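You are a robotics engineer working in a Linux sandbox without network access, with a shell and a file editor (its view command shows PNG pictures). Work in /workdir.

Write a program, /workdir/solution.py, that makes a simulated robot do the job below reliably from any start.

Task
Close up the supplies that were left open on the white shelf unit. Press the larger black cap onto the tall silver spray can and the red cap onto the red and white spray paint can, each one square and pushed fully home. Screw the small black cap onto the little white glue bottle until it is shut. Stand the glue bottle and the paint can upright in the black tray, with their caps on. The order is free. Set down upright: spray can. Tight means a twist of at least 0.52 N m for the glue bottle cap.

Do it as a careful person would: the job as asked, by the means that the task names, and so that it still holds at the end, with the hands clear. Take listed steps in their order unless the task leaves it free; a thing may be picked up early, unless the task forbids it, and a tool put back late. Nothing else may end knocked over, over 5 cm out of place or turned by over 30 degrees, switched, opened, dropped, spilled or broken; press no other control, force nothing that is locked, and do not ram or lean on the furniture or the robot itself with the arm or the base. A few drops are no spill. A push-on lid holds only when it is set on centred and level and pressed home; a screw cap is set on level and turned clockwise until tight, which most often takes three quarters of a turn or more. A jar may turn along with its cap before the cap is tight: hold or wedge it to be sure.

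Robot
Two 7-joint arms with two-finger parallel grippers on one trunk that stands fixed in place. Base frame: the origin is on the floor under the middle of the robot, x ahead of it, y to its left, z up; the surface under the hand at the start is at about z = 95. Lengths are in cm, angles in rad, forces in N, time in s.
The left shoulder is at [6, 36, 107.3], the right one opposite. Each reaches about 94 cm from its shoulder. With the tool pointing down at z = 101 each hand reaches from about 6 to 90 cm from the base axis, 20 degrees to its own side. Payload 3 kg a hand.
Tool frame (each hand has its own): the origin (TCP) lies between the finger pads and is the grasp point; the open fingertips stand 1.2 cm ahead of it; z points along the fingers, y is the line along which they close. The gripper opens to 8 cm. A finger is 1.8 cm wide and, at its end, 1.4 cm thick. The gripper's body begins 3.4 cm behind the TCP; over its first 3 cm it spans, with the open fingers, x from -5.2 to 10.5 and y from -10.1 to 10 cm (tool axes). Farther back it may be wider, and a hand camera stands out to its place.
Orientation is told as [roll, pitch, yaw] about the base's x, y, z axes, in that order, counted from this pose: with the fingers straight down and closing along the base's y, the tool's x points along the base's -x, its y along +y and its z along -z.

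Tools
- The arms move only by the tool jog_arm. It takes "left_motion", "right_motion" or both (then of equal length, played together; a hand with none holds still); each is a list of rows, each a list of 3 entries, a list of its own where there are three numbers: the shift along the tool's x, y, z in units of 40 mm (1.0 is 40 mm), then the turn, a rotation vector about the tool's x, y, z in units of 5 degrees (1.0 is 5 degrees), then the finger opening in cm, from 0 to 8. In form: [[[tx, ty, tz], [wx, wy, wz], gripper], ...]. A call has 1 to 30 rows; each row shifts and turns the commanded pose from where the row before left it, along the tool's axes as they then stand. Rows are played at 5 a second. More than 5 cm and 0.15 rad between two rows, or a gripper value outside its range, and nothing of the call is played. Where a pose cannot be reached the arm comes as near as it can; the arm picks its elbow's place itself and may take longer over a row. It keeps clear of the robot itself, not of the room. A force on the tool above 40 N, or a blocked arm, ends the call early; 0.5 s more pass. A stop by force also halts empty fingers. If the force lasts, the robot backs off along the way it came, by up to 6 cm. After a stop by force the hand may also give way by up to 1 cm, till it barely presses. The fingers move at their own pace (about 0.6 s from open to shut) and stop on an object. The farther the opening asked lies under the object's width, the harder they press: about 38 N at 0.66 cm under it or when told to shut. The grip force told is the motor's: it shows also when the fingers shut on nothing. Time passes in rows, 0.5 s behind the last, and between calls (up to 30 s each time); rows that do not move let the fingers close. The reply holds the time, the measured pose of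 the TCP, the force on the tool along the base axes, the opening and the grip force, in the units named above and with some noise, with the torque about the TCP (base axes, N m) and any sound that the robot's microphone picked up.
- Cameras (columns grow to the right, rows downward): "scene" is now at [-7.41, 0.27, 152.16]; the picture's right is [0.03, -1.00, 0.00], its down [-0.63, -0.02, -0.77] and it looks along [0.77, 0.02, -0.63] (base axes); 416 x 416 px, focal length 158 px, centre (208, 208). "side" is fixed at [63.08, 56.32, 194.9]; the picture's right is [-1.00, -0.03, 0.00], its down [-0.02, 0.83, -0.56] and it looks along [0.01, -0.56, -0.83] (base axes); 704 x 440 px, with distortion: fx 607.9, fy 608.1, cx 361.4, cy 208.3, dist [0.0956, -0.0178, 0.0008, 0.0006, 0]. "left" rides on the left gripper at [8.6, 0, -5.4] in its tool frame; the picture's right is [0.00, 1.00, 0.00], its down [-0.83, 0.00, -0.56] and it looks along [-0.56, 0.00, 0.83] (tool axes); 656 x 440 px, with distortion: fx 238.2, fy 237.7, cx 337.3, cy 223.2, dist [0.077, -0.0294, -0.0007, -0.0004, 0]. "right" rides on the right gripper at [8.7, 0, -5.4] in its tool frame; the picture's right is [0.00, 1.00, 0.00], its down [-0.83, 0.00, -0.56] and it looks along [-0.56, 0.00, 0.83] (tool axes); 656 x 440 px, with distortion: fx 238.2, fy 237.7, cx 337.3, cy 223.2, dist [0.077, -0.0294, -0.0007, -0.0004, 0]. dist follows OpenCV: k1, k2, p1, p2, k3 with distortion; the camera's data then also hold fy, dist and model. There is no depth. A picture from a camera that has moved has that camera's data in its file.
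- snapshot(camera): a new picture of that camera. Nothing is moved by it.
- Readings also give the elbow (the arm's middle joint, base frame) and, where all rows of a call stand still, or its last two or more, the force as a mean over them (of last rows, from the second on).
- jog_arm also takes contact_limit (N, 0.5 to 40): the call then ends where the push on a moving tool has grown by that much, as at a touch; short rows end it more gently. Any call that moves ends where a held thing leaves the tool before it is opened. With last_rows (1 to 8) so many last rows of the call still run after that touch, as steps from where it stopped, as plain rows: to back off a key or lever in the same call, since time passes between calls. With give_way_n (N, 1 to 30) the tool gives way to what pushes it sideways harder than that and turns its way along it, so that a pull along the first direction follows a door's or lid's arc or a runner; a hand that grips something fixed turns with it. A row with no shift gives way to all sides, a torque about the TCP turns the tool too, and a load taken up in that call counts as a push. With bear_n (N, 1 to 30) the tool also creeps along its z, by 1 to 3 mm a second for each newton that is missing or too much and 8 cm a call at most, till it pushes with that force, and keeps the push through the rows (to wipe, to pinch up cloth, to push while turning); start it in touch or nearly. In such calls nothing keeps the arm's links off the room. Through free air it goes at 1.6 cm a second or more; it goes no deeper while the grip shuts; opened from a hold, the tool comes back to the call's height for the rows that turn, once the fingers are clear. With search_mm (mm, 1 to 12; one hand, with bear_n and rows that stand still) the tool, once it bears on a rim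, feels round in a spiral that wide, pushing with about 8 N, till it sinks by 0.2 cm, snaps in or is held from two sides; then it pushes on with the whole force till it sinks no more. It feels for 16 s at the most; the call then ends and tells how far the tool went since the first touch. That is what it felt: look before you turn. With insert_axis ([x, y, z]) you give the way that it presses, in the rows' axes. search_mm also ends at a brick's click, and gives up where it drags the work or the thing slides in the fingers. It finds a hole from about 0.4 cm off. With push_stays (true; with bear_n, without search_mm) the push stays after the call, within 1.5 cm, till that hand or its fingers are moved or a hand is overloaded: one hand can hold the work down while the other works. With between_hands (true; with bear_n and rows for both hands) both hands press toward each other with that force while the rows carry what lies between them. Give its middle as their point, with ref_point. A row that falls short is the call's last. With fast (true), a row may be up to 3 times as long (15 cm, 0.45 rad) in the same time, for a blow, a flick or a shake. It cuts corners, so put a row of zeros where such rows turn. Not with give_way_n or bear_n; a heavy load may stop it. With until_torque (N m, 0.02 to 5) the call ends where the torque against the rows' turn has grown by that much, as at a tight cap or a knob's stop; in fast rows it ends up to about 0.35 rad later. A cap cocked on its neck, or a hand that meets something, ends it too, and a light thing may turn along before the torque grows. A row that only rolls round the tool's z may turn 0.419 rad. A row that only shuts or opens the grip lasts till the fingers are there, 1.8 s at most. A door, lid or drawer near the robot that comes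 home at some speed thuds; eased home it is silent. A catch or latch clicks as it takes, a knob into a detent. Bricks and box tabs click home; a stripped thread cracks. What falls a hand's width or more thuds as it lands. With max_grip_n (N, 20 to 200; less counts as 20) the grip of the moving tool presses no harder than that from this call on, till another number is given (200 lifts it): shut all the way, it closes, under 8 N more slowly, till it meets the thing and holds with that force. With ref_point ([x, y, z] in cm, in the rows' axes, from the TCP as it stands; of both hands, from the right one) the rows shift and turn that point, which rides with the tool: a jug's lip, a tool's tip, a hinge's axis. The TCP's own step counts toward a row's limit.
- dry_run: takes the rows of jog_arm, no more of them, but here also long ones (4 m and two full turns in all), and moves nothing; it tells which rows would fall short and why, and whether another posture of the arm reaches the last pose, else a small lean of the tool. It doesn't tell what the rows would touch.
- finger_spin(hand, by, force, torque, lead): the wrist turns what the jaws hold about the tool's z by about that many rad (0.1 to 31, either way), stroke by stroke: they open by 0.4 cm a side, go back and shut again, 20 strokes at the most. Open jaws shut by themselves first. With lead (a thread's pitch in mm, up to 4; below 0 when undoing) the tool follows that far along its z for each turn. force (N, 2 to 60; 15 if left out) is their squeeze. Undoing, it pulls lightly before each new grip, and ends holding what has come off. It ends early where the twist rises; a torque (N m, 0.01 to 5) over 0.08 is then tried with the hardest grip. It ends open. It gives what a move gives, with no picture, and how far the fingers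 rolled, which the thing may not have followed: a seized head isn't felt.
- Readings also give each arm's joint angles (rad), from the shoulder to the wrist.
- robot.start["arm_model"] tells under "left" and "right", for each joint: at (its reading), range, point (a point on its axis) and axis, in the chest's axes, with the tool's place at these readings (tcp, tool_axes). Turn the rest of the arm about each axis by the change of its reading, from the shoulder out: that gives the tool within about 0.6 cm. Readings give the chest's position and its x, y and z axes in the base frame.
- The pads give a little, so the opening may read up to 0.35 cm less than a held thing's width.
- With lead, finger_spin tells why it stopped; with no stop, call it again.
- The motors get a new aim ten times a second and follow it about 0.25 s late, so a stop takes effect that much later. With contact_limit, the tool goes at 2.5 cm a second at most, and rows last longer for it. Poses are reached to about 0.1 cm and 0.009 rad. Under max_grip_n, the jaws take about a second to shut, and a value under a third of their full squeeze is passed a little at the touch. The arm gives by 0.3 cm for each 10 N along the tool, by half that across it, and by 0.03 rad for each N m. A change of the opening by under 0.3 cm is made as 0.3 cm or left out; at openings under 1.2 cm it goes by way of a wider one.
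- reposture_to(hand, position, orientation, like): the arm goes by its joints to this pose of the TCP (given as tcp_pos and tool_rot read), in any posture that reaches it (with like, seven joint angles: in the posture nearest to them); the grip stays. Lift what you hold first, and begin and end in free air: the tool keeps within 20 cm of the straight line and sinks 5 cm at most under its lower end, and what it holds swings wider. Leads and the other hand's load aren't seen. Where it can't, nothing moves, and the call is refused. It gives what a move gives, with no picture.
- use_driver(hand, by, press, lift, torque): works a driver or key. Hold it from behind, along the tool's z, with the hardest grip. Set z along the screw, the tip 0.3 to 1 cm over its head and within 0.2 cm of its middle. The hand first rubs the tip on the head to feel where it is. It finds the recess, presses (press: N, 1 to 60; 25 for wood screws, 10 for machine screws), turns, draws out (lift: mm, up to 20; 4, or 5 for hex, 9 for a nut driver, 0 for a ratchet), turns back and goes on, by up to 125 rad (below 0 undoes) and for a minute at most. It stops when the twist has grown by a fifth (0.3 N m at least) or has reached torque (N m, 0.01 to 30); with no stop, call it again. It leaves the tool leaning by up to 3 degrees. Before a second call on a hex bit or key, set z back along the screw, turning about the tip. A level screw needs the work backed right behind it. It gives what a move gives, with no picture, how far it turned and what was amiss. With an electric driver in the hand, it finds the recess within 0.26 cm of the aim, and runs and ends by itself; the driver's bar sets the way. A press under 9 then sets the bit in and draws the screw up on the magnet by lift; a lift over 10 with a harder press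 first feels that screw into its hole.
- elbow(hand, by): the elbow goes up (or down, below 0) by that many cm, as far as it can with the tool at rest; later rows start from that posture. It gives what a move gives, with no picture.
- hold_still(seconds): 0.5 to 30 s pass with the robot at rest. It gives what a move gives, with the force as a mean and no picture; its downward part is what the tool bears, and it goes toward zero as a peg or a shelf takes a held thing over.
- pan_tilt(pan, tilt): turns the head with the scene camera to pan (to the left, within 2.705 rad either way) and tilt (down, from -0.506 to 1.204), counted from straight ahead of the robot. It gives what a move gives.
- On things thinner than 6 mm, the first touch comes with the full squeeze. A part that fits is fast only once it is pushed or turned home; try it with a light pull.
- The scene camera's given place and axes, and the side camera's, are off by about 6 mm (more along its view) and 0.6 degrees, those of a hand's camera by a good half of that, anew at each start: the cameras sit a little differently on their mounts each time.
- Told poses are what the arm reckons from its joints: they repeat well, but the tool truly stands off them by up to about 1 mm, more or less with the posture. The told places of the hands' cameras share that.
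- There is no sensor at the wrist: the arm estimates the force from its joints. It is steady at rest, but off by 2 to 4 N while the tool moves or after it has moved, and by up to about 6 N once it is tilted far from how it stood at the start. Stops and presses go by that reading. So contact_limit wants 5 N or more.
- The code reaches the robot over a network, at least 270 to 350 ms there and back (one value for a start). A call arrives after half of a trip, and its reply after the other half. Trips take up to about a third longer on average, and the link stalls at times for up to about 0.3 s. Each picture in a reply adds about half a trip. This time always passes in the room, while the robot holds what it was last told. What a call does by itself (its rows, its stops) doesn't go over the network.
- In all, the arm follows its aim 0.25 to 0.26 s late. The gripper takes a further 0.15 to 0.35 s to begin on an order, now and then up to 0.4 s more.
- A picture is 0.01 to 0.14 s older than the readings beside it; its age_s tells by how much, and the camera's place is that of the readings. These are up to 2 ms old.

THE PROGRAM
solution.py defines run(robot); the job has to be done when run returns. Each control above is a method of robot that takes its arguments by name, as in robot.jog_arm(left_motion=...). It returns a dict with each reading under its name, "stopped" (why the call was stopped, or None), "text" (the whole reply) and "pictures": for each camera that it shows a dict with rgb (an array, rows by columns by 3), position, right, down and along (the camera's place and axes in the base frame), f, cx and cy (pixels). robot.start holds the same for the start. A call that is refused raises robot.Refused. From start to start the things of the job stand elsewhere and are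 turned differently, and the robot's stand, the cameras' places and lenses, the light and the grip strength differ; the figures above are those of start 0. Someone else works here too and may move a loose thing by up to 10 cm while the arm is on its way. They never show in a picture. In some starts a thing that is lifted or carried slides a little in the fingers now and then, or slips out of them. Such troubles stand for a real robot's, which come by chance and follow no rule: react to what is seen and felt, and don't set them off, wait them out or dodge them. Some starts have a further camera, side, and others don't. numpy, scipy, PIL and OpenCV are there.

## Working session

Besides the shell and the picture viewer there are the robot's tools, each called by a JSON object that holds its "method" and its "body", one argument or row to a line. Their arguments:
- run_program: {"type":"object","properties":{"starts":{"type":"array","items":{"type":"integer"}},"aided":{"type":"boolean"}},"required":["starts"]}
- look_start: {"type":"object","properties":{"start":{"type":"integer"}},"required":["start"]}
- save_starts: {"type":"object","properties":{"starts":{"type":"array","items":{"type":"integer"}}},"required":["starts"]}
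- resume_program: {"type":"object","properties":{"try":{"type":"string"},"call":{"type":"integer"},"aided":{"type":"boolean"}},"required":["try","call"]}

Start 0 reads:
time: 0.0
left_tcp_pos: [37.89, 15.76, 143.63]
left_tool_rot: [0.0, 0.0, 0.0]
left_ft_force: [0.0, 0.0, 0.0]
left_torque: [0.0, 0.0, 0.0]
left_grip_width: 8.0
left_gripper_force: 0.0
left_joint angles: [0.3, -0.318, 0.183, 1.421, 0.063, 2.033, 0.501]
left_elbow: [3.49, 35.21, 139.91]
right_tcp_pos: [45.23, -17.56, 138.27]
right_tool_rot: [-0.002, 0.002, 0.0]
right_ft_force: [0.0, 0.0, 0.0]
right_torque: [0.0, 0.0, 0.0]
right_grip_width: 8.0
right_gripper_force: 0.1
right_joint angles: [0.195, -0.253, 0.19, 1.524, 0.049, 1.869, 0.394]
right_elbow: [5.6, -34.51, 139.9]
chest position: [0.01, -0.01, 107.3]
chest axes: [[1.0, 0.0, 0.0], [0.0, 1.0, 0.0], [0.0, 0.0, 1.0]]
head pan, tilt: [0.03, 0.688]
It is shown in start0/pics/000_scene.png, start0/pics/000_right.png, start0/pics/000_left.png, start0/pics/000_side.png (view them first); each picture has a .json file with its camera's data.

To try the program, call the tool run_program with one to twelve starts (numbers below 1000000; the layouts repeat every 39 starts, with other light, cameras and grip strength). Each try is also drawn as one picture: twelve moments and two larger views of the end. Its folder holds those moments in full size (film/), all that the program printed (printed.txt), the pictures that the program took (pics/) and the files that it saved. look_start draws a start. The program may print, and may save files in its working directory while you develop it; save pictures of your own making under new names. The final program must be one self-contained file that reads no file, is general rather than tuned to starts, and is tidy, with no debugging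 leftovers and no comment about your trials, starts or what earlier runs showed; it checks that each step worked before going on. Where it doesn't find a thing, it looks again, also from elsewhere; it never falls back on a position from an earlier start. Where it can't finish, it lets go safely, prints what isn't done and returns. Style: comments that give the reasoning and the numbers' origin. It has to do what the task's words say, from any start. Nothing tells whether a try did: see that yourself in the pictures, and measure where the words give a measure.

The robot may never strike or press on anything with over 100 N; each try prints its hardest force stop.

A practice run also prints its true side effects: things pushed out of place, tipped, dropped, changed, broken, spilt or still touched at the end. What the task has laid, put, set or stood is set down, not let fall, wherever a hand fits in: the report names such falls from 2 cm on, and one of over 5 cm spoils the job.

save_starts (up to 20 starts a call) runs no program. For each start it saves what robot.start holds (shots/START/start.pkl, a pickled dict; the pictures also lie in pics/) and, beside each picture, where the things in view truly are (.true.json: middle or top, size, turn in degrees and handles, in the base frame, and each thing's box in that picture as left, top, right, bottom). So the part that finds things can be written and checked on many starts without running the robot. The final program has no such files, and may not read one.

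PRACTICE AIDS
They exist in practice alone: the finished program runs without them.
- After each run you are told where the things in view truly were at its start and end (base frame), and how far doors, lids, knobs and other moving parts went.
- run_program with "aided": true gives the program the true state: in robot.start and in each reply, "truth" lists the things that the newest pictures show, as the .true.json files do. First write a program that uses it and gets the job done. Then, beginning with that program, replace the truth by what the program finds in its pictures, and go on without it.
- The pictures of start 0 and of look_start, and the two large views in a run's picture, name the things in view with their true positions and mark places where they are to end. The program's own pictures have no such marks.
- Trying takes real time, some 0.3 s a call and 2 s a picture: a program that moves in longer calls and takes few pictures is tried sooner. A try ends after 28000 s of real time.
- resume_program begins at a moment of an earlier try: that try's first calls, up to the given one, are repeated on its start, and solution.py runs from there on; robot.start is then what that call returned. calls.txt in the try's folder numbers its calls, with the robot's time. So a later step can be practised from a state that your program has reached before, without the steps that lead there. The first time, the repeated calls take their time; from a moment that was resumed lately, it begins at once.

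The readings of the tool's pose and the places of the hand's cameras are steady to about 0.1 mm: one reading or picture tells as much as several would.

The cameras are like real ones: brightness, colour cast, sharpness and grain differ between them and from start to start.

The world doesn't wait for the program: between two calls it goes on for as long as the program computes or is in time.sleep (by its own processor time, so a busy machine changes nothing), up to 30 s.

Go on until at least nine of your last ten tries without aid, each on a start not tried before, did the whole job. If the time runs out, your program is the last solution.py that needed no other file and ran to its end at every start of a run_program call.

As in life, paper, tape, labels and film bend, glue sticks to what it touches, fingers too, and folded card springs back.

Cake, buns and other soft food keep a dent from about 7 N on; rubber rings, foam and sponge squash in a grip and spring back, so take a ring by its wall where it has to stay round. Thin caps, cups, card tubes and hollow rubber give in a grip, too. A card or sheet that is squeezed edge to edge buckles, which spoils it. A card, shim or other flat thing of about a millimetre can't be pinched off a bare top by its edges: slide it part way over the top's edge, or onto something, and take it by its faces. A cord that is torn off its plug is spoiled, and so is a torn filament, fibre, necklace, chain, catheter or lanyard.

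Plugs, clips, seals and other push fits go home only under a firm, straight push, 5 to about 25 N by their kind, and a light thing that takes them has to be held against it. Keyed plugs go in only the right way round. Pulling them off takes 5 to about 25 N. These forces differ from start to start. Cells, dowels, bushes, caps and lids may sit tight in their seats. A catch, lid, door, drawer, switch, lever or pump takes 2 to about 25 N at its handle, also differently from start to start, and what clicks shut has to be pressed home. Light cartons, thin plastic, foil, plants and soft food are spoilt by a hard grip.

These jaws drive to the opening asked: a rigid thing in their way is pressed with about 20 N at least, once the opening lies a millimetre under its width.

```bash
cd /workdir; ls -laR . | head -60; cat start0/pics/*.json; nproc; free -g; python3 -c "import numpy, scipy, cv2, PIL; print(numpy.__version__, scipy.__version__, cv2.__version__)"; pip list 2>/dev/null
```

```text
.:
total 16
drwxr-xr-x  4 agent agent 4096 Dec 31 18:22 .
drwxr-xr-x 22 root  root  4096 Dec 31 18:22 ..
drwxr-xr-x  2 agent agent 4096 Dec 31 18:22 pics
drwxr-xr-x  3 agent agent 4096 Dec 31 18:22 start0

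./pics:
total 8
drwxr-xr-x 2 agent agent 4096 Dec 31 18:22 .
drwxr-xr-x 4 agent agent 4096 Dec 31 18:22 ..

./start0:
total 12
drwxr-xr-x 3 agent agent 4096 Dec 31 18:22 .
drwxr-xr-x 4 agent agent 4096 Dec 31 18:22 ..
drwxr-xr-x 2 agent agent 4096 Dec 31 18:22 pics

./start0/pics:
total 1584
drwxr-xr-x 2 agent agent   4096 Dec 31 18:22 .
drwxr-xr-x 3 agent agent   4096 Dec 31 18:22 ..
-rw-r--r-- 1 agent agent    273 Jan  1  1970 000_left.json
-rw-r--r-- 1 agent agent 430901 Jan  1  1970 000_left.png
-rw-r--r-- 1 agent agent    273 Jan  1  1970 000_right.json
-rw-r--r-- 1 agent agent 380325 Jan  1  1970 000_right.png
-rw-r--r-- 1 agent agent    195 Jan  1  1970 000_scene.json
-rw-r--r-- 1 agent agent 307895 Jan  1  1970 000_scene.png
-rw-r--r-- 1 agent agent    274 Jan  1  1970 000_side.json
-rw-r--r-- 1 agent agent 467069 Jan  1  1970 000_side.png
{"position": [29.32, 15.74, 148.95], "right": [0.001, 1.0, -0.0003], "down": [0.8269, -0.0006, 0.5623], "along": [0.5623, -0.0008, -0.8269], "f": 238.2, "cx": 337.3, "cy": 223.2, "fy": 237.7, "dist": [0.077, -0.0294, -0.0007, -0.0004, 0], "model": "radial", "age_s": 0.034}{"position": [36.5, -17.58, 143.53], "right": [0.0001, 1.0, -0.0022], "down": [0.8275, 0.0011, 0.5615], "along": [0.5615, -0.0019, -0.8275], "f": 238.2, "cx": 337.3, "cy": 223.2, "fy": 237.7, "dist": [0.077, -0.0294, -0.0007, -0.0004, 0], "model": "radial", "age_s": 0.036}{"position": [-7.41, 0.27, 152.16], "right": [0.0302, -0.9995, 0.0], "down": [-0.6339, -0.0191, -0.7732], "along": [0.7729, 0.0233, -0.6341], "f": 157.9, "cx": 208.0, "cy": 208.0, "age_s": 0.043}{"position": [63.08, 56.32, 194.9], "right": [-0.9997, -0.0259, 0.0], "down": [-0.0215, 0.8307, -0.5564], "along": [0.0144, -0.5562, -0.8309], "f": 607.9, "cx": 361.4, "cy": 208.3, "fy": 608.1, "dist":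 [0.0956, -0.0178, 0.0008, 0.0006, 0], "model": "radial", "age_s": 0.035}2
               total        used        free      shared  buff/cache   available
Mem:               3           0           3           0           0           3
Swap:              0           0           0
2.3.5 1.16.1 4.12.0
```

View /workdir/start0/pics/000_scene.png

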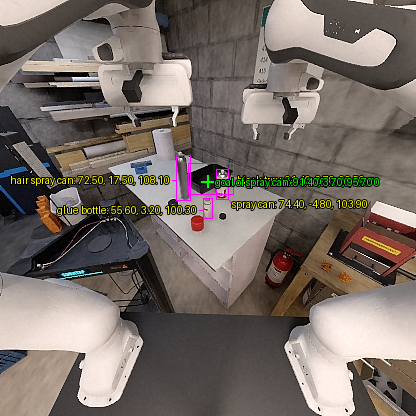

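View /workdir/start0/pics/000_right.png

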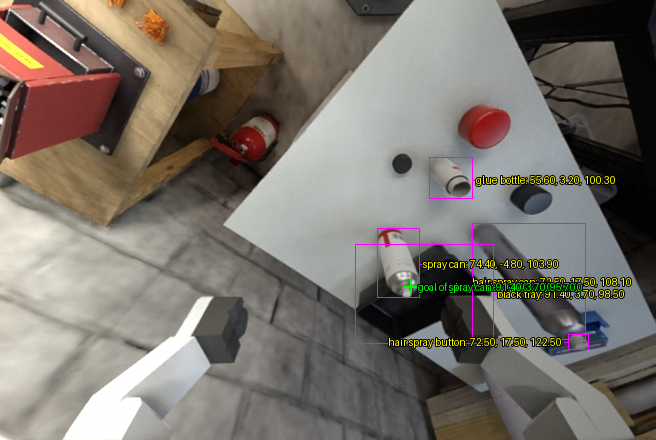

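View /workdir/start0/pics/000_left.png

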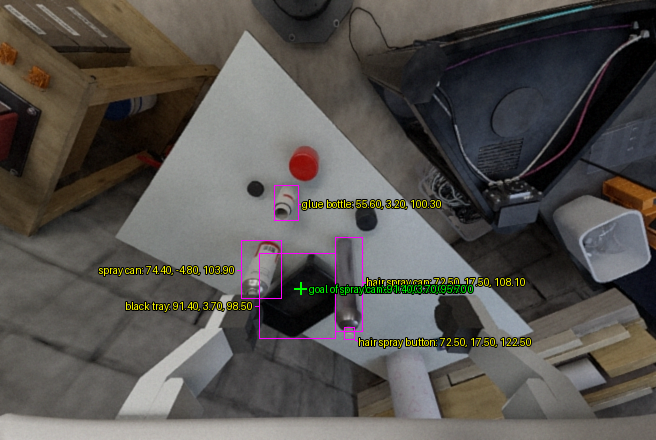

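View /workdir/start0/pics/000_side.png

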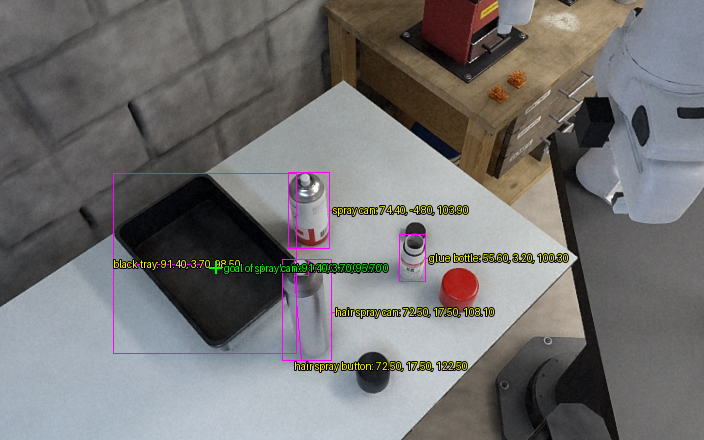

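{"method": "save_starts", "body": {
  "starts": [0,1,2,3,4,5,6,7,8,9,10,11,12,13,14,15,16,17,18,19]
}}

```text
shots/0: start.pkl, pics/000_scene.true.json, pics/000_right.true.json, pics/000_left.true.json, pics/000_side.true.json
shots/1: start.pkl, pics/000_scene.true.json, pics/000_right.true.json, pics/000_left.true.json, pics/000_side.true.json
shots/2: start.pkl, pics/000_scene.true.json, pics/000_right.true.json, pics/000_left.true.json, pics/000_side.true.json
shots/3: start.pkl, pics/000_scene.true.json, pics/000_right.true.json, pics/000_left.true.json, pics/000_side.true.json
shots/4: start.pkl, pics/000_scene.true.json, pics/000_right.true.json, pics/000_left.true.json, pics/000_side.true.json
shots/5: start.pkl, pics/000_scene.true.json, pics/000_right.true.json, pics/000_left.true.json, pics/000_side.true.json
shots/6: start.pkl, pics/000_scene.true.json, pics/000_right.true.json, pics/000_left.true.json, pics/000_side.true.json
shots/7: start.pkl, pics/000_scene.true.json, pics/000_right.true.json, pics/000_left.true.json, pics/000_side.true.json
shots/8: start.pkl, pics/000_scene.true.json, pics/000_right.true.json, pics/000_left.true.json, pics/000_side.true.json
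shots/9: start.pkl, pics/000_scene.true.json, pics/000_right.true.json, pics/000_left.true.json, pics/000_side.true.json
shots/10: start.pkl, pics/000_scene.true.json, pics/000_right.true.json, pics/000_left.true.json, pics/000_side.true.json
shots/11: start.pkl, pics/000_scene.true.json, pics/000_right.true.json, pics/000_left.true.json, pics/000_side.true.json
shots/12: start.pkl, pics/000_scene.true.json, pics/000_right.true.json, pics/000_left.true.json, pics/000_side.true.json
shots/13: start.pkl, pics/000_scene.true.json, pics/000_right.true.json, pics/000_left.true.json, pics/000_side.true.json
shots/14: start.pkl, pics/000_scene.true.json, pics/000_right.true.json, pics/000_left.true.json, pics/000_side.true.json
shots/15: start.pkl, pics/000_scene.true.json, pics/000_right.true.json, pics/000_left.true.json, pics/000_side.true.json
shots/16: start.pkl, pics/000_scene.true.json, pics/000_right.true.json, pics/000_left.true.json, pics/000_side.true.json
shots/17: start.pkl, pics/000_scene.true.json, pics/000_right.true.json, pics/000_left.true.json, pics/000_side.true.json
shots/18: start.pkl, pics/000_scene.true.json, pics/000_right.true.json, pics/000_left.true.json, pics/000_side.true.json
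shots/19: start.pkl, pics/000_scene.true.json, pics/000_right.true.json, pics/000_left.true.json, pics/000_side.true.json
```

```bash
cd /workdir; ls -R . | head -60
```

```text
.:
pics
shots
start0

./pics:

./shots:
0
1
10
11
12
13
14
15
16
17
18
19
2
3
4
5
6
7
8
9

./shots/0:
pics
start.pkl

./shots/0/pics:
000_left.json
000_left.png
000_left.true.json
000_right.json
000_right.png
000_right.true.json
000_scene.json
000_scene.png
000_scene.true.json
000_side.json
000_side.png
000_side.true.json

./shots/1:
pics
start.pkl

./shots/1/pics:
000_left.json
000_left.png
000_left.true.json
000_right.json
000_right.png
000_right.true.json
000_scene.json
000_scene.png
```

```bash
cd /workdir; cat shots/0/pics/000_side.true.json; echo; cat shots/0/pics/000_left.true.json; echo; python3 -c "
import pickle
d=pickle.load(open('shots/0/start.pkl','rb'))
for k,v in d.items():
    if k=='pictures':
        for c,p in v.items(): print(c,{a:(b if a!='rgb' else b.shape) for a,b in p.items()})
    else: print(k,':',v)
"; ls shots/*/pics/*side.png
```

```text
{"time_s": 0.0, "things": [{"name": "hair spray can", "centre": [72.5, 17.5, 108.1], "size": [5.6, 5.6, 26.3], "yaw": 52.0, "tilt": 0, "foot_top_z": [95.0, 121.3], "box": [282, 259, 331, 360]}, {"name": "spray can", "centre": [74.4, -4.8, 103.9], "size": [6.6, 6.6, 17.9], "yaw": 125.0, "tilt": 0, "foot_top_z": [95.0, 112.9], "box": [288, 172, 329, 248]}, {"name": "glue bottle", "centre": [55.6, 3.2, 100.3], "size": [4.2, 4.2, 10.7], "yaw": 170.0, "tilt": 0, "foot_top_z": [95.0, 105.7], "box": [399, 234, 425, 281]}, {"name": "black tray", "centre": [91.4, 3.7, 98.5], "size": [19.0, 30.0, 7.0], "yaw": 45.0, "tilt": 0, "foot_top_z": [95.0, 102.0], "box": [113, 173, 296, 353]}, {"name": "hair spray button", "centre": [72.5, 17.5, 122.5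], "handles": [[72.5, 17.5, 123.2]], "moves": "slides", "axis": [0.0, 0.0, -1.0], "now": -0.0, "shut_open": [0.0, 0.4], "box": [294, 259, 308, 275]}]}
{"time_s": 0.0, "things": [{"name": "hair spray can", "centre": [72.5, 17.5, 108.1], "size": [5.6, 5.6, 26.3], "yaw": 52.0, "tilt": 0, "foot_top_z": [95.0, 121.3], "box": [335, 237, 362, 331]}, {"name": "spray can", "centre": [74.4, -4.8, 103.9], "size": [6.6, 6.6, 17.9], "yaw": 125.0, "tilt": 0, "foot_top_z": [95.0, 112.9], "box": [241, 240, 281, 298]}, {"name": "glue bottle", "centre": [55.6, 3.2, 100.3], "size": [4.2, 4.2, 10.7], "yaw": 170.0, "tilt": 0, "foot_top_z": [95.0, 105.7], "box": [274, 185, 298, 220]}, {"name": "black tray", "centre": [91.4, 3.7, 98.5], "size": [19.0, 30.0, 7.0], "yaw": 45.0, "tilt": 0, "foot_top_z": [95.0, 102.0], "box": [259, 253, 335, 338]}, {"name": "hair spray button", "centre": [72.5, 17.5, 122.5], "handles": [[72.5, 17.5, 123.2]], "moves": "slides", "axis": [0.0, 0.0, -1.0], "now": -0.0, "shut_open": [0.0, 0.4], "box": [344, 327, 354, 339]}]}
stopped : None
text : time: 0.0
left_tcp_pos: [37.89, 15.76, 143.63]
left_tool_rot: [0.0, 0.0, 0.0]
left_ft_force: [0.0, 0.0, 0.0]
left_torque: [0.0, 0.0, 0.0]
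left_grip_width: 8.0
left_gripper_force: 0.0
left_joint angles: [0.3, -0.318, 0.183, 1.421, 0.063, 2.033, 0.501]
left_elbow: [3.49, 35.21, 139.91]
right_tcp_pos: [45.23, -17.56, 138.27]
right_tool_rot: [-0.002, 0.002, 0.0]
right_ft_force: [0.0, 0.0, 0.0]
right_torque: [0.0, 0.0, 0.0]
right_grip_width: 8.0
right_gripper_force: 0.1
right_joint angles: [0.195, -0.253, 0.19, 1.524, 0.049, 1.869, 0.394]
right_elbow: [5.6, -34.51, 139.9]
chest position: [0.01, -0.01, 107.3]
chest axes: [[1.0, 0.0, 0.0], [0.0, 1.0, 0.0], [0.0, 0.0, 1.0]]
head pan, tilt: [0.03, 0.688]
time : 0.0
left_tcp_pos : [37.89, 15.76, 143.63]
left_tool_rot : [0.0, 0.0, 0.0]
left_ft_force : [0.0, 0.0, 0.0]
left_torque : [0.0, 0.0, 0.0]
left_grip_width : 8.0
left_gripper_force : 0.0
left_joint angles : [0.3, -0.318, 0.183, 1.421, 0.063, 2.033, 0.501]
left_elbow : [3.49, 35.21, 139.91]
right_tcp_pos : [45.23, -17.56, 138.27]
right_tool_rot : [-0.002, 0.002, 0.0]
right_ft_force : [0.0, 0.0, 0.0]
right_torque : [0.0, 0.0, 0.0]
right_grip_width : 8.0
right_gripper_force : 0.1
right_joint angles : [0.195, -0.253, 0.19, 1.524, 0.049, 1.869, 0.394]
right_elbow : [5.6, -34.51, 139.9]
chest position : [0.01, -0.01, 107.3]
chest axes : [[1.0, 0.0, 0.0], [0.0, 1.0, 0.0], [0.0, 0.0, 1.0]]
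head pan, tilt : [0.03, 0.688]
scene {'position': array([ -7.41,   0.27, 152.16]), 'right': array([ 0.0302, -0.9995,  0.    ]), 'down': array([-0.6339, -0.0191, -0.7732]), 'along': array([ 0.7729,  0.0233, -0.6341]), 'f': 157.9, 'cx': 208.0, 'cy': 208.0, 'age_s': 0.043, 'rgb': (416, 416, 3)}
right {'position': array([ 36.5 , -17.58, 143.53]), 'right': array([ 1.0e-04,  1.0e+00, -2.2e-03]), 'down': array([0.8275, 0.0011, 0.5615]), 'along': array([ 0.5615, -0.0019, -0.8275]), 'f': 238.2, 'cx': 337.3, 'cy': 223.2, 'fy': 237.7, 'dist': array([ 0.077 , -0.0294, -0.0007, -0.0004,  0.    ]), 'model': 'radial', 'age_s': 0.036, 'rgb': (440, 656, 3)}
left {'position': array([ 29.32,  15.74, 148.95]), 'right': array([ 1.e-03,  1.e+00, -3.e-04]), 'down': array([ 8.269e-01, -6.000e-04,  5.623e-01]), 'along': array([ 5.623e-01, -8.000e-04, -8.269e-01]), 'f': 238.2, 'cx': 337.3, 'cy': 223.2, 'fy': 237.7, 'dist': array([ 0.077 , -0.0294, -0.0007, -0.0004,  0.    ]), 'model': 'radial', 'age_s': 0.034, 'rgb': (440, 656, 3)}
side {'position': array([ 63.08,  56.32, 194.9 ]), 'right': array([-0.9997, -0.0259,  0.    ]), 'down': array([-0.0215,  0.8307, -0.5564]), 'along': array([ 0.0144, -0.5562, -0.8309]), 'f': 607.9, 'cx': 361.4, 'cy': 208.3, 'fy': 608.1, 'dist': array([ 0.0956, -0.0178,  0.0008,  0.0006,  0.    ]), 'model': 'radial', 'age_s': 0.035, 'rgb': (440, 704, 3)}
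arm_model : {'left': {'at': [0.29932, -0.31678, 0.18274, 1.42, 0.06336, 2.03348, 0.50091], 'range': [[-2.86234, 2.86234], [-1.72788, 1.72788], [-2.86234, 2.86234], [0.10472, 3.03687], [-2.86234, 2.86234], [-0.57596, 3.12414], [-3.64774, 2.07694]], 'point': [[6.0, 36.0, 0.0], [6.0, 36.0, 0.0], [-3.41, 38.9, 30.03], [3.52, 35.2, 32.55], [30.2, 19.98, 57.04], [30.2, 19.98, 57.04], [37.9, 15.75, 46.33]], 'axis': [[0.0, 0.0, -1.0], [0.2949, 0.9555, 0.0], [0.2977, -0.0919, -0.9502], [0.455, 0.8887, 0.0566], [-0.785, 0.4303, -0.4456], [0.4807, 0.8769, 0.0], [0.0008, -0.0004, 1.0]], 'slides': [False, False, False, False, False, False, False], 'tcp': [37.9, 15.76, 36.33], 'tool_axes': [[-1.0, 0.0006, 0.0008], [0.0006, 1.0, 0.0004], [-0.0008, 0.0004, -1.0]]}, 'right': {'at': [0.19618, -0.25342, 0.19007, 1.52402, 0.04869, 1.86855, 0.39444], 'range': [[-2.86234, 2.86234], [-1.72788, 1.72788], [-2.86234, 2.86234], [0.10472, 3.03687], [-2.86234, 2.86234], [-0.57596, 3.12414], [-3.64774, 2.07694]], 'point': [[6.0, -36.0, 0.0], [6.0, -36.0, 0.0], [-1.77, -37.54, 30.59], [5.62, -34.49, 32.62], [37.16, -20.91, 51.69], [37.16, -20.91, 51.69], [45.26, -17.54, 40.97]], 'axis': [[0.0, 0.0, 1.0], [-0.1949, 0.9808, 0.0], [-0.2459, -0.0489, 0.9681], [-0.3707, 0.9275, -0.0474], [0.8831, 0.3678, 0.2913], [-0.3843, 0.9232, -0.0008], [-0.0017, -0.0016, -1.0]], 'slides': [False, False, False, False, False, False, False], 'tcp': [45.24, -17.56, 30.97], 'tool_axes': [[-1.0, -0.0001, 0.0018], [-0.0001, 1.0, -0.0016], [-0.0017, -0.0016, -1.0]]}}
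shots/0/pics/000_side.png
shots/1/pics/000_side.png
shots/10/pics/000_side.png
shots/11/pics/000_side.png
shots/12/pics/000_side.png
shots/13/pics/000_side.png
shots/14/pics/000_side.png
shots/15/pics/000_side.png
shots/16/pics/000_side.png
shots/17/pics/000_side.png
shots/18/pics/000_side.png
shots/19/pics/000_side.png
shots/2/pics/000_side.png
shots/3/pics/000_side.png
shots/4/pics/000_side.png
shots/5/pics/000_side.png
shots/6/pics/000_side.png
shots/7/pics/000_side.png
shots/8/pics/000_side.png
shots/9/pics/000_side.png
```

{"method": "save_starts", "body": {
  "starts": [20,21,22,23,24,25,26,27,28,29,30,31,32,33,34,35,36,37,38,39]
}}

```text
shots/20: start.pkl, pics/000_scene.true.json, pics/000_right.true.json, pics/000_left.true.json, pics/000_side.true.json
shots/21: start.pkl, pics/000_scene.true.json, pics/000_right.true.json, pics/000_left.true.json, pics/000_side.true.json
shots/22: start.pkl, pics/000_scene.true.json, pics/000_right.true.json, pics/000_left.true.json, pics/000_side.true.json
shots/23: start.pkl, pics/000_scene.true.json, pics/000_right.true.json, pics/000_left.true.json, pics/000_side.true.json
shots/24: start.pkl, pics/000_scene.true.json, pics/000_right.true.json, pics/000_left.true.json, pics/000_side.true.json
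shots/25: start.pkl, pics/000_scene.true.json, pics/000_right.true.json, pics/000_left.true.json, pics/000_side.true.json
shots/26: start.pkl, pics/000_scene.true.json, pics/000_right.true.json, pics/000_left.true.json, pics/000_side.true.json
shots/27: start.pkl, pics/000_scene.true.json, pics/000_right.true.json, pics/000_left.true.json, pics/000_side.true.json
shots/28: start.pkl, pics/000_scene.true.json, pics/000_right.true.json, pics/000_left.true.json, pics/000_side.true.json
shots/29: start.pkl, pics/000_scene.true.json, pics/000_right.true.json, pics/000_left.true.json, pics/000_side.true.json
shots/30: start.pkl, pics/000_scene.true.json, pics/000_right.true.json, pics/000_left.true.json, pics/000_side.true.json
shots/31: start.pkl, pics/000_scene.true.json, pics/000_right.true.json, pics/000_left.true.json, pics/000_side.true.json
shots/32: start.pkl, pics/000_scene.true.json, pics/000_right.true.json, pics/000_left.true.json, pics/000_side.true.json
shots/33: start.pkl, pics/000_scene.true.json, pics/000_right.true.json, pics/000_left.true.json, pics/000_side.true.json
shots/34: start.pkl, pics/000_scene.true.json, pics/000_right.true.json, pics/000_left.true.json, pics/000_side.true.json
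shots/35: start.pkl, pics/000_scene.true.json, pics/000_right.true.json, pics/000_left.true.json, pics/000_side.true.json
shots/36: start.pkl, pics/000_scene.true.json, pics/000_right.true.json, pics/000_left.true.json, pics/000_side.true.json
shots/37: start.pkl, pics/000_scene.true.json, pics/000_right.true.json, pics/000_left.true.json, pics/000_side.true.json
shots/38: start.pkl, pics/000_scene.true.json, pics/000_right.true.json, pics/000_left.true.json, pics/000_side.true.json
shots/39: start.pkl, pics/000_scene.true.json, pics/000_right.true.json, pics/000_left.true.json, pics/000_side.true.json
```

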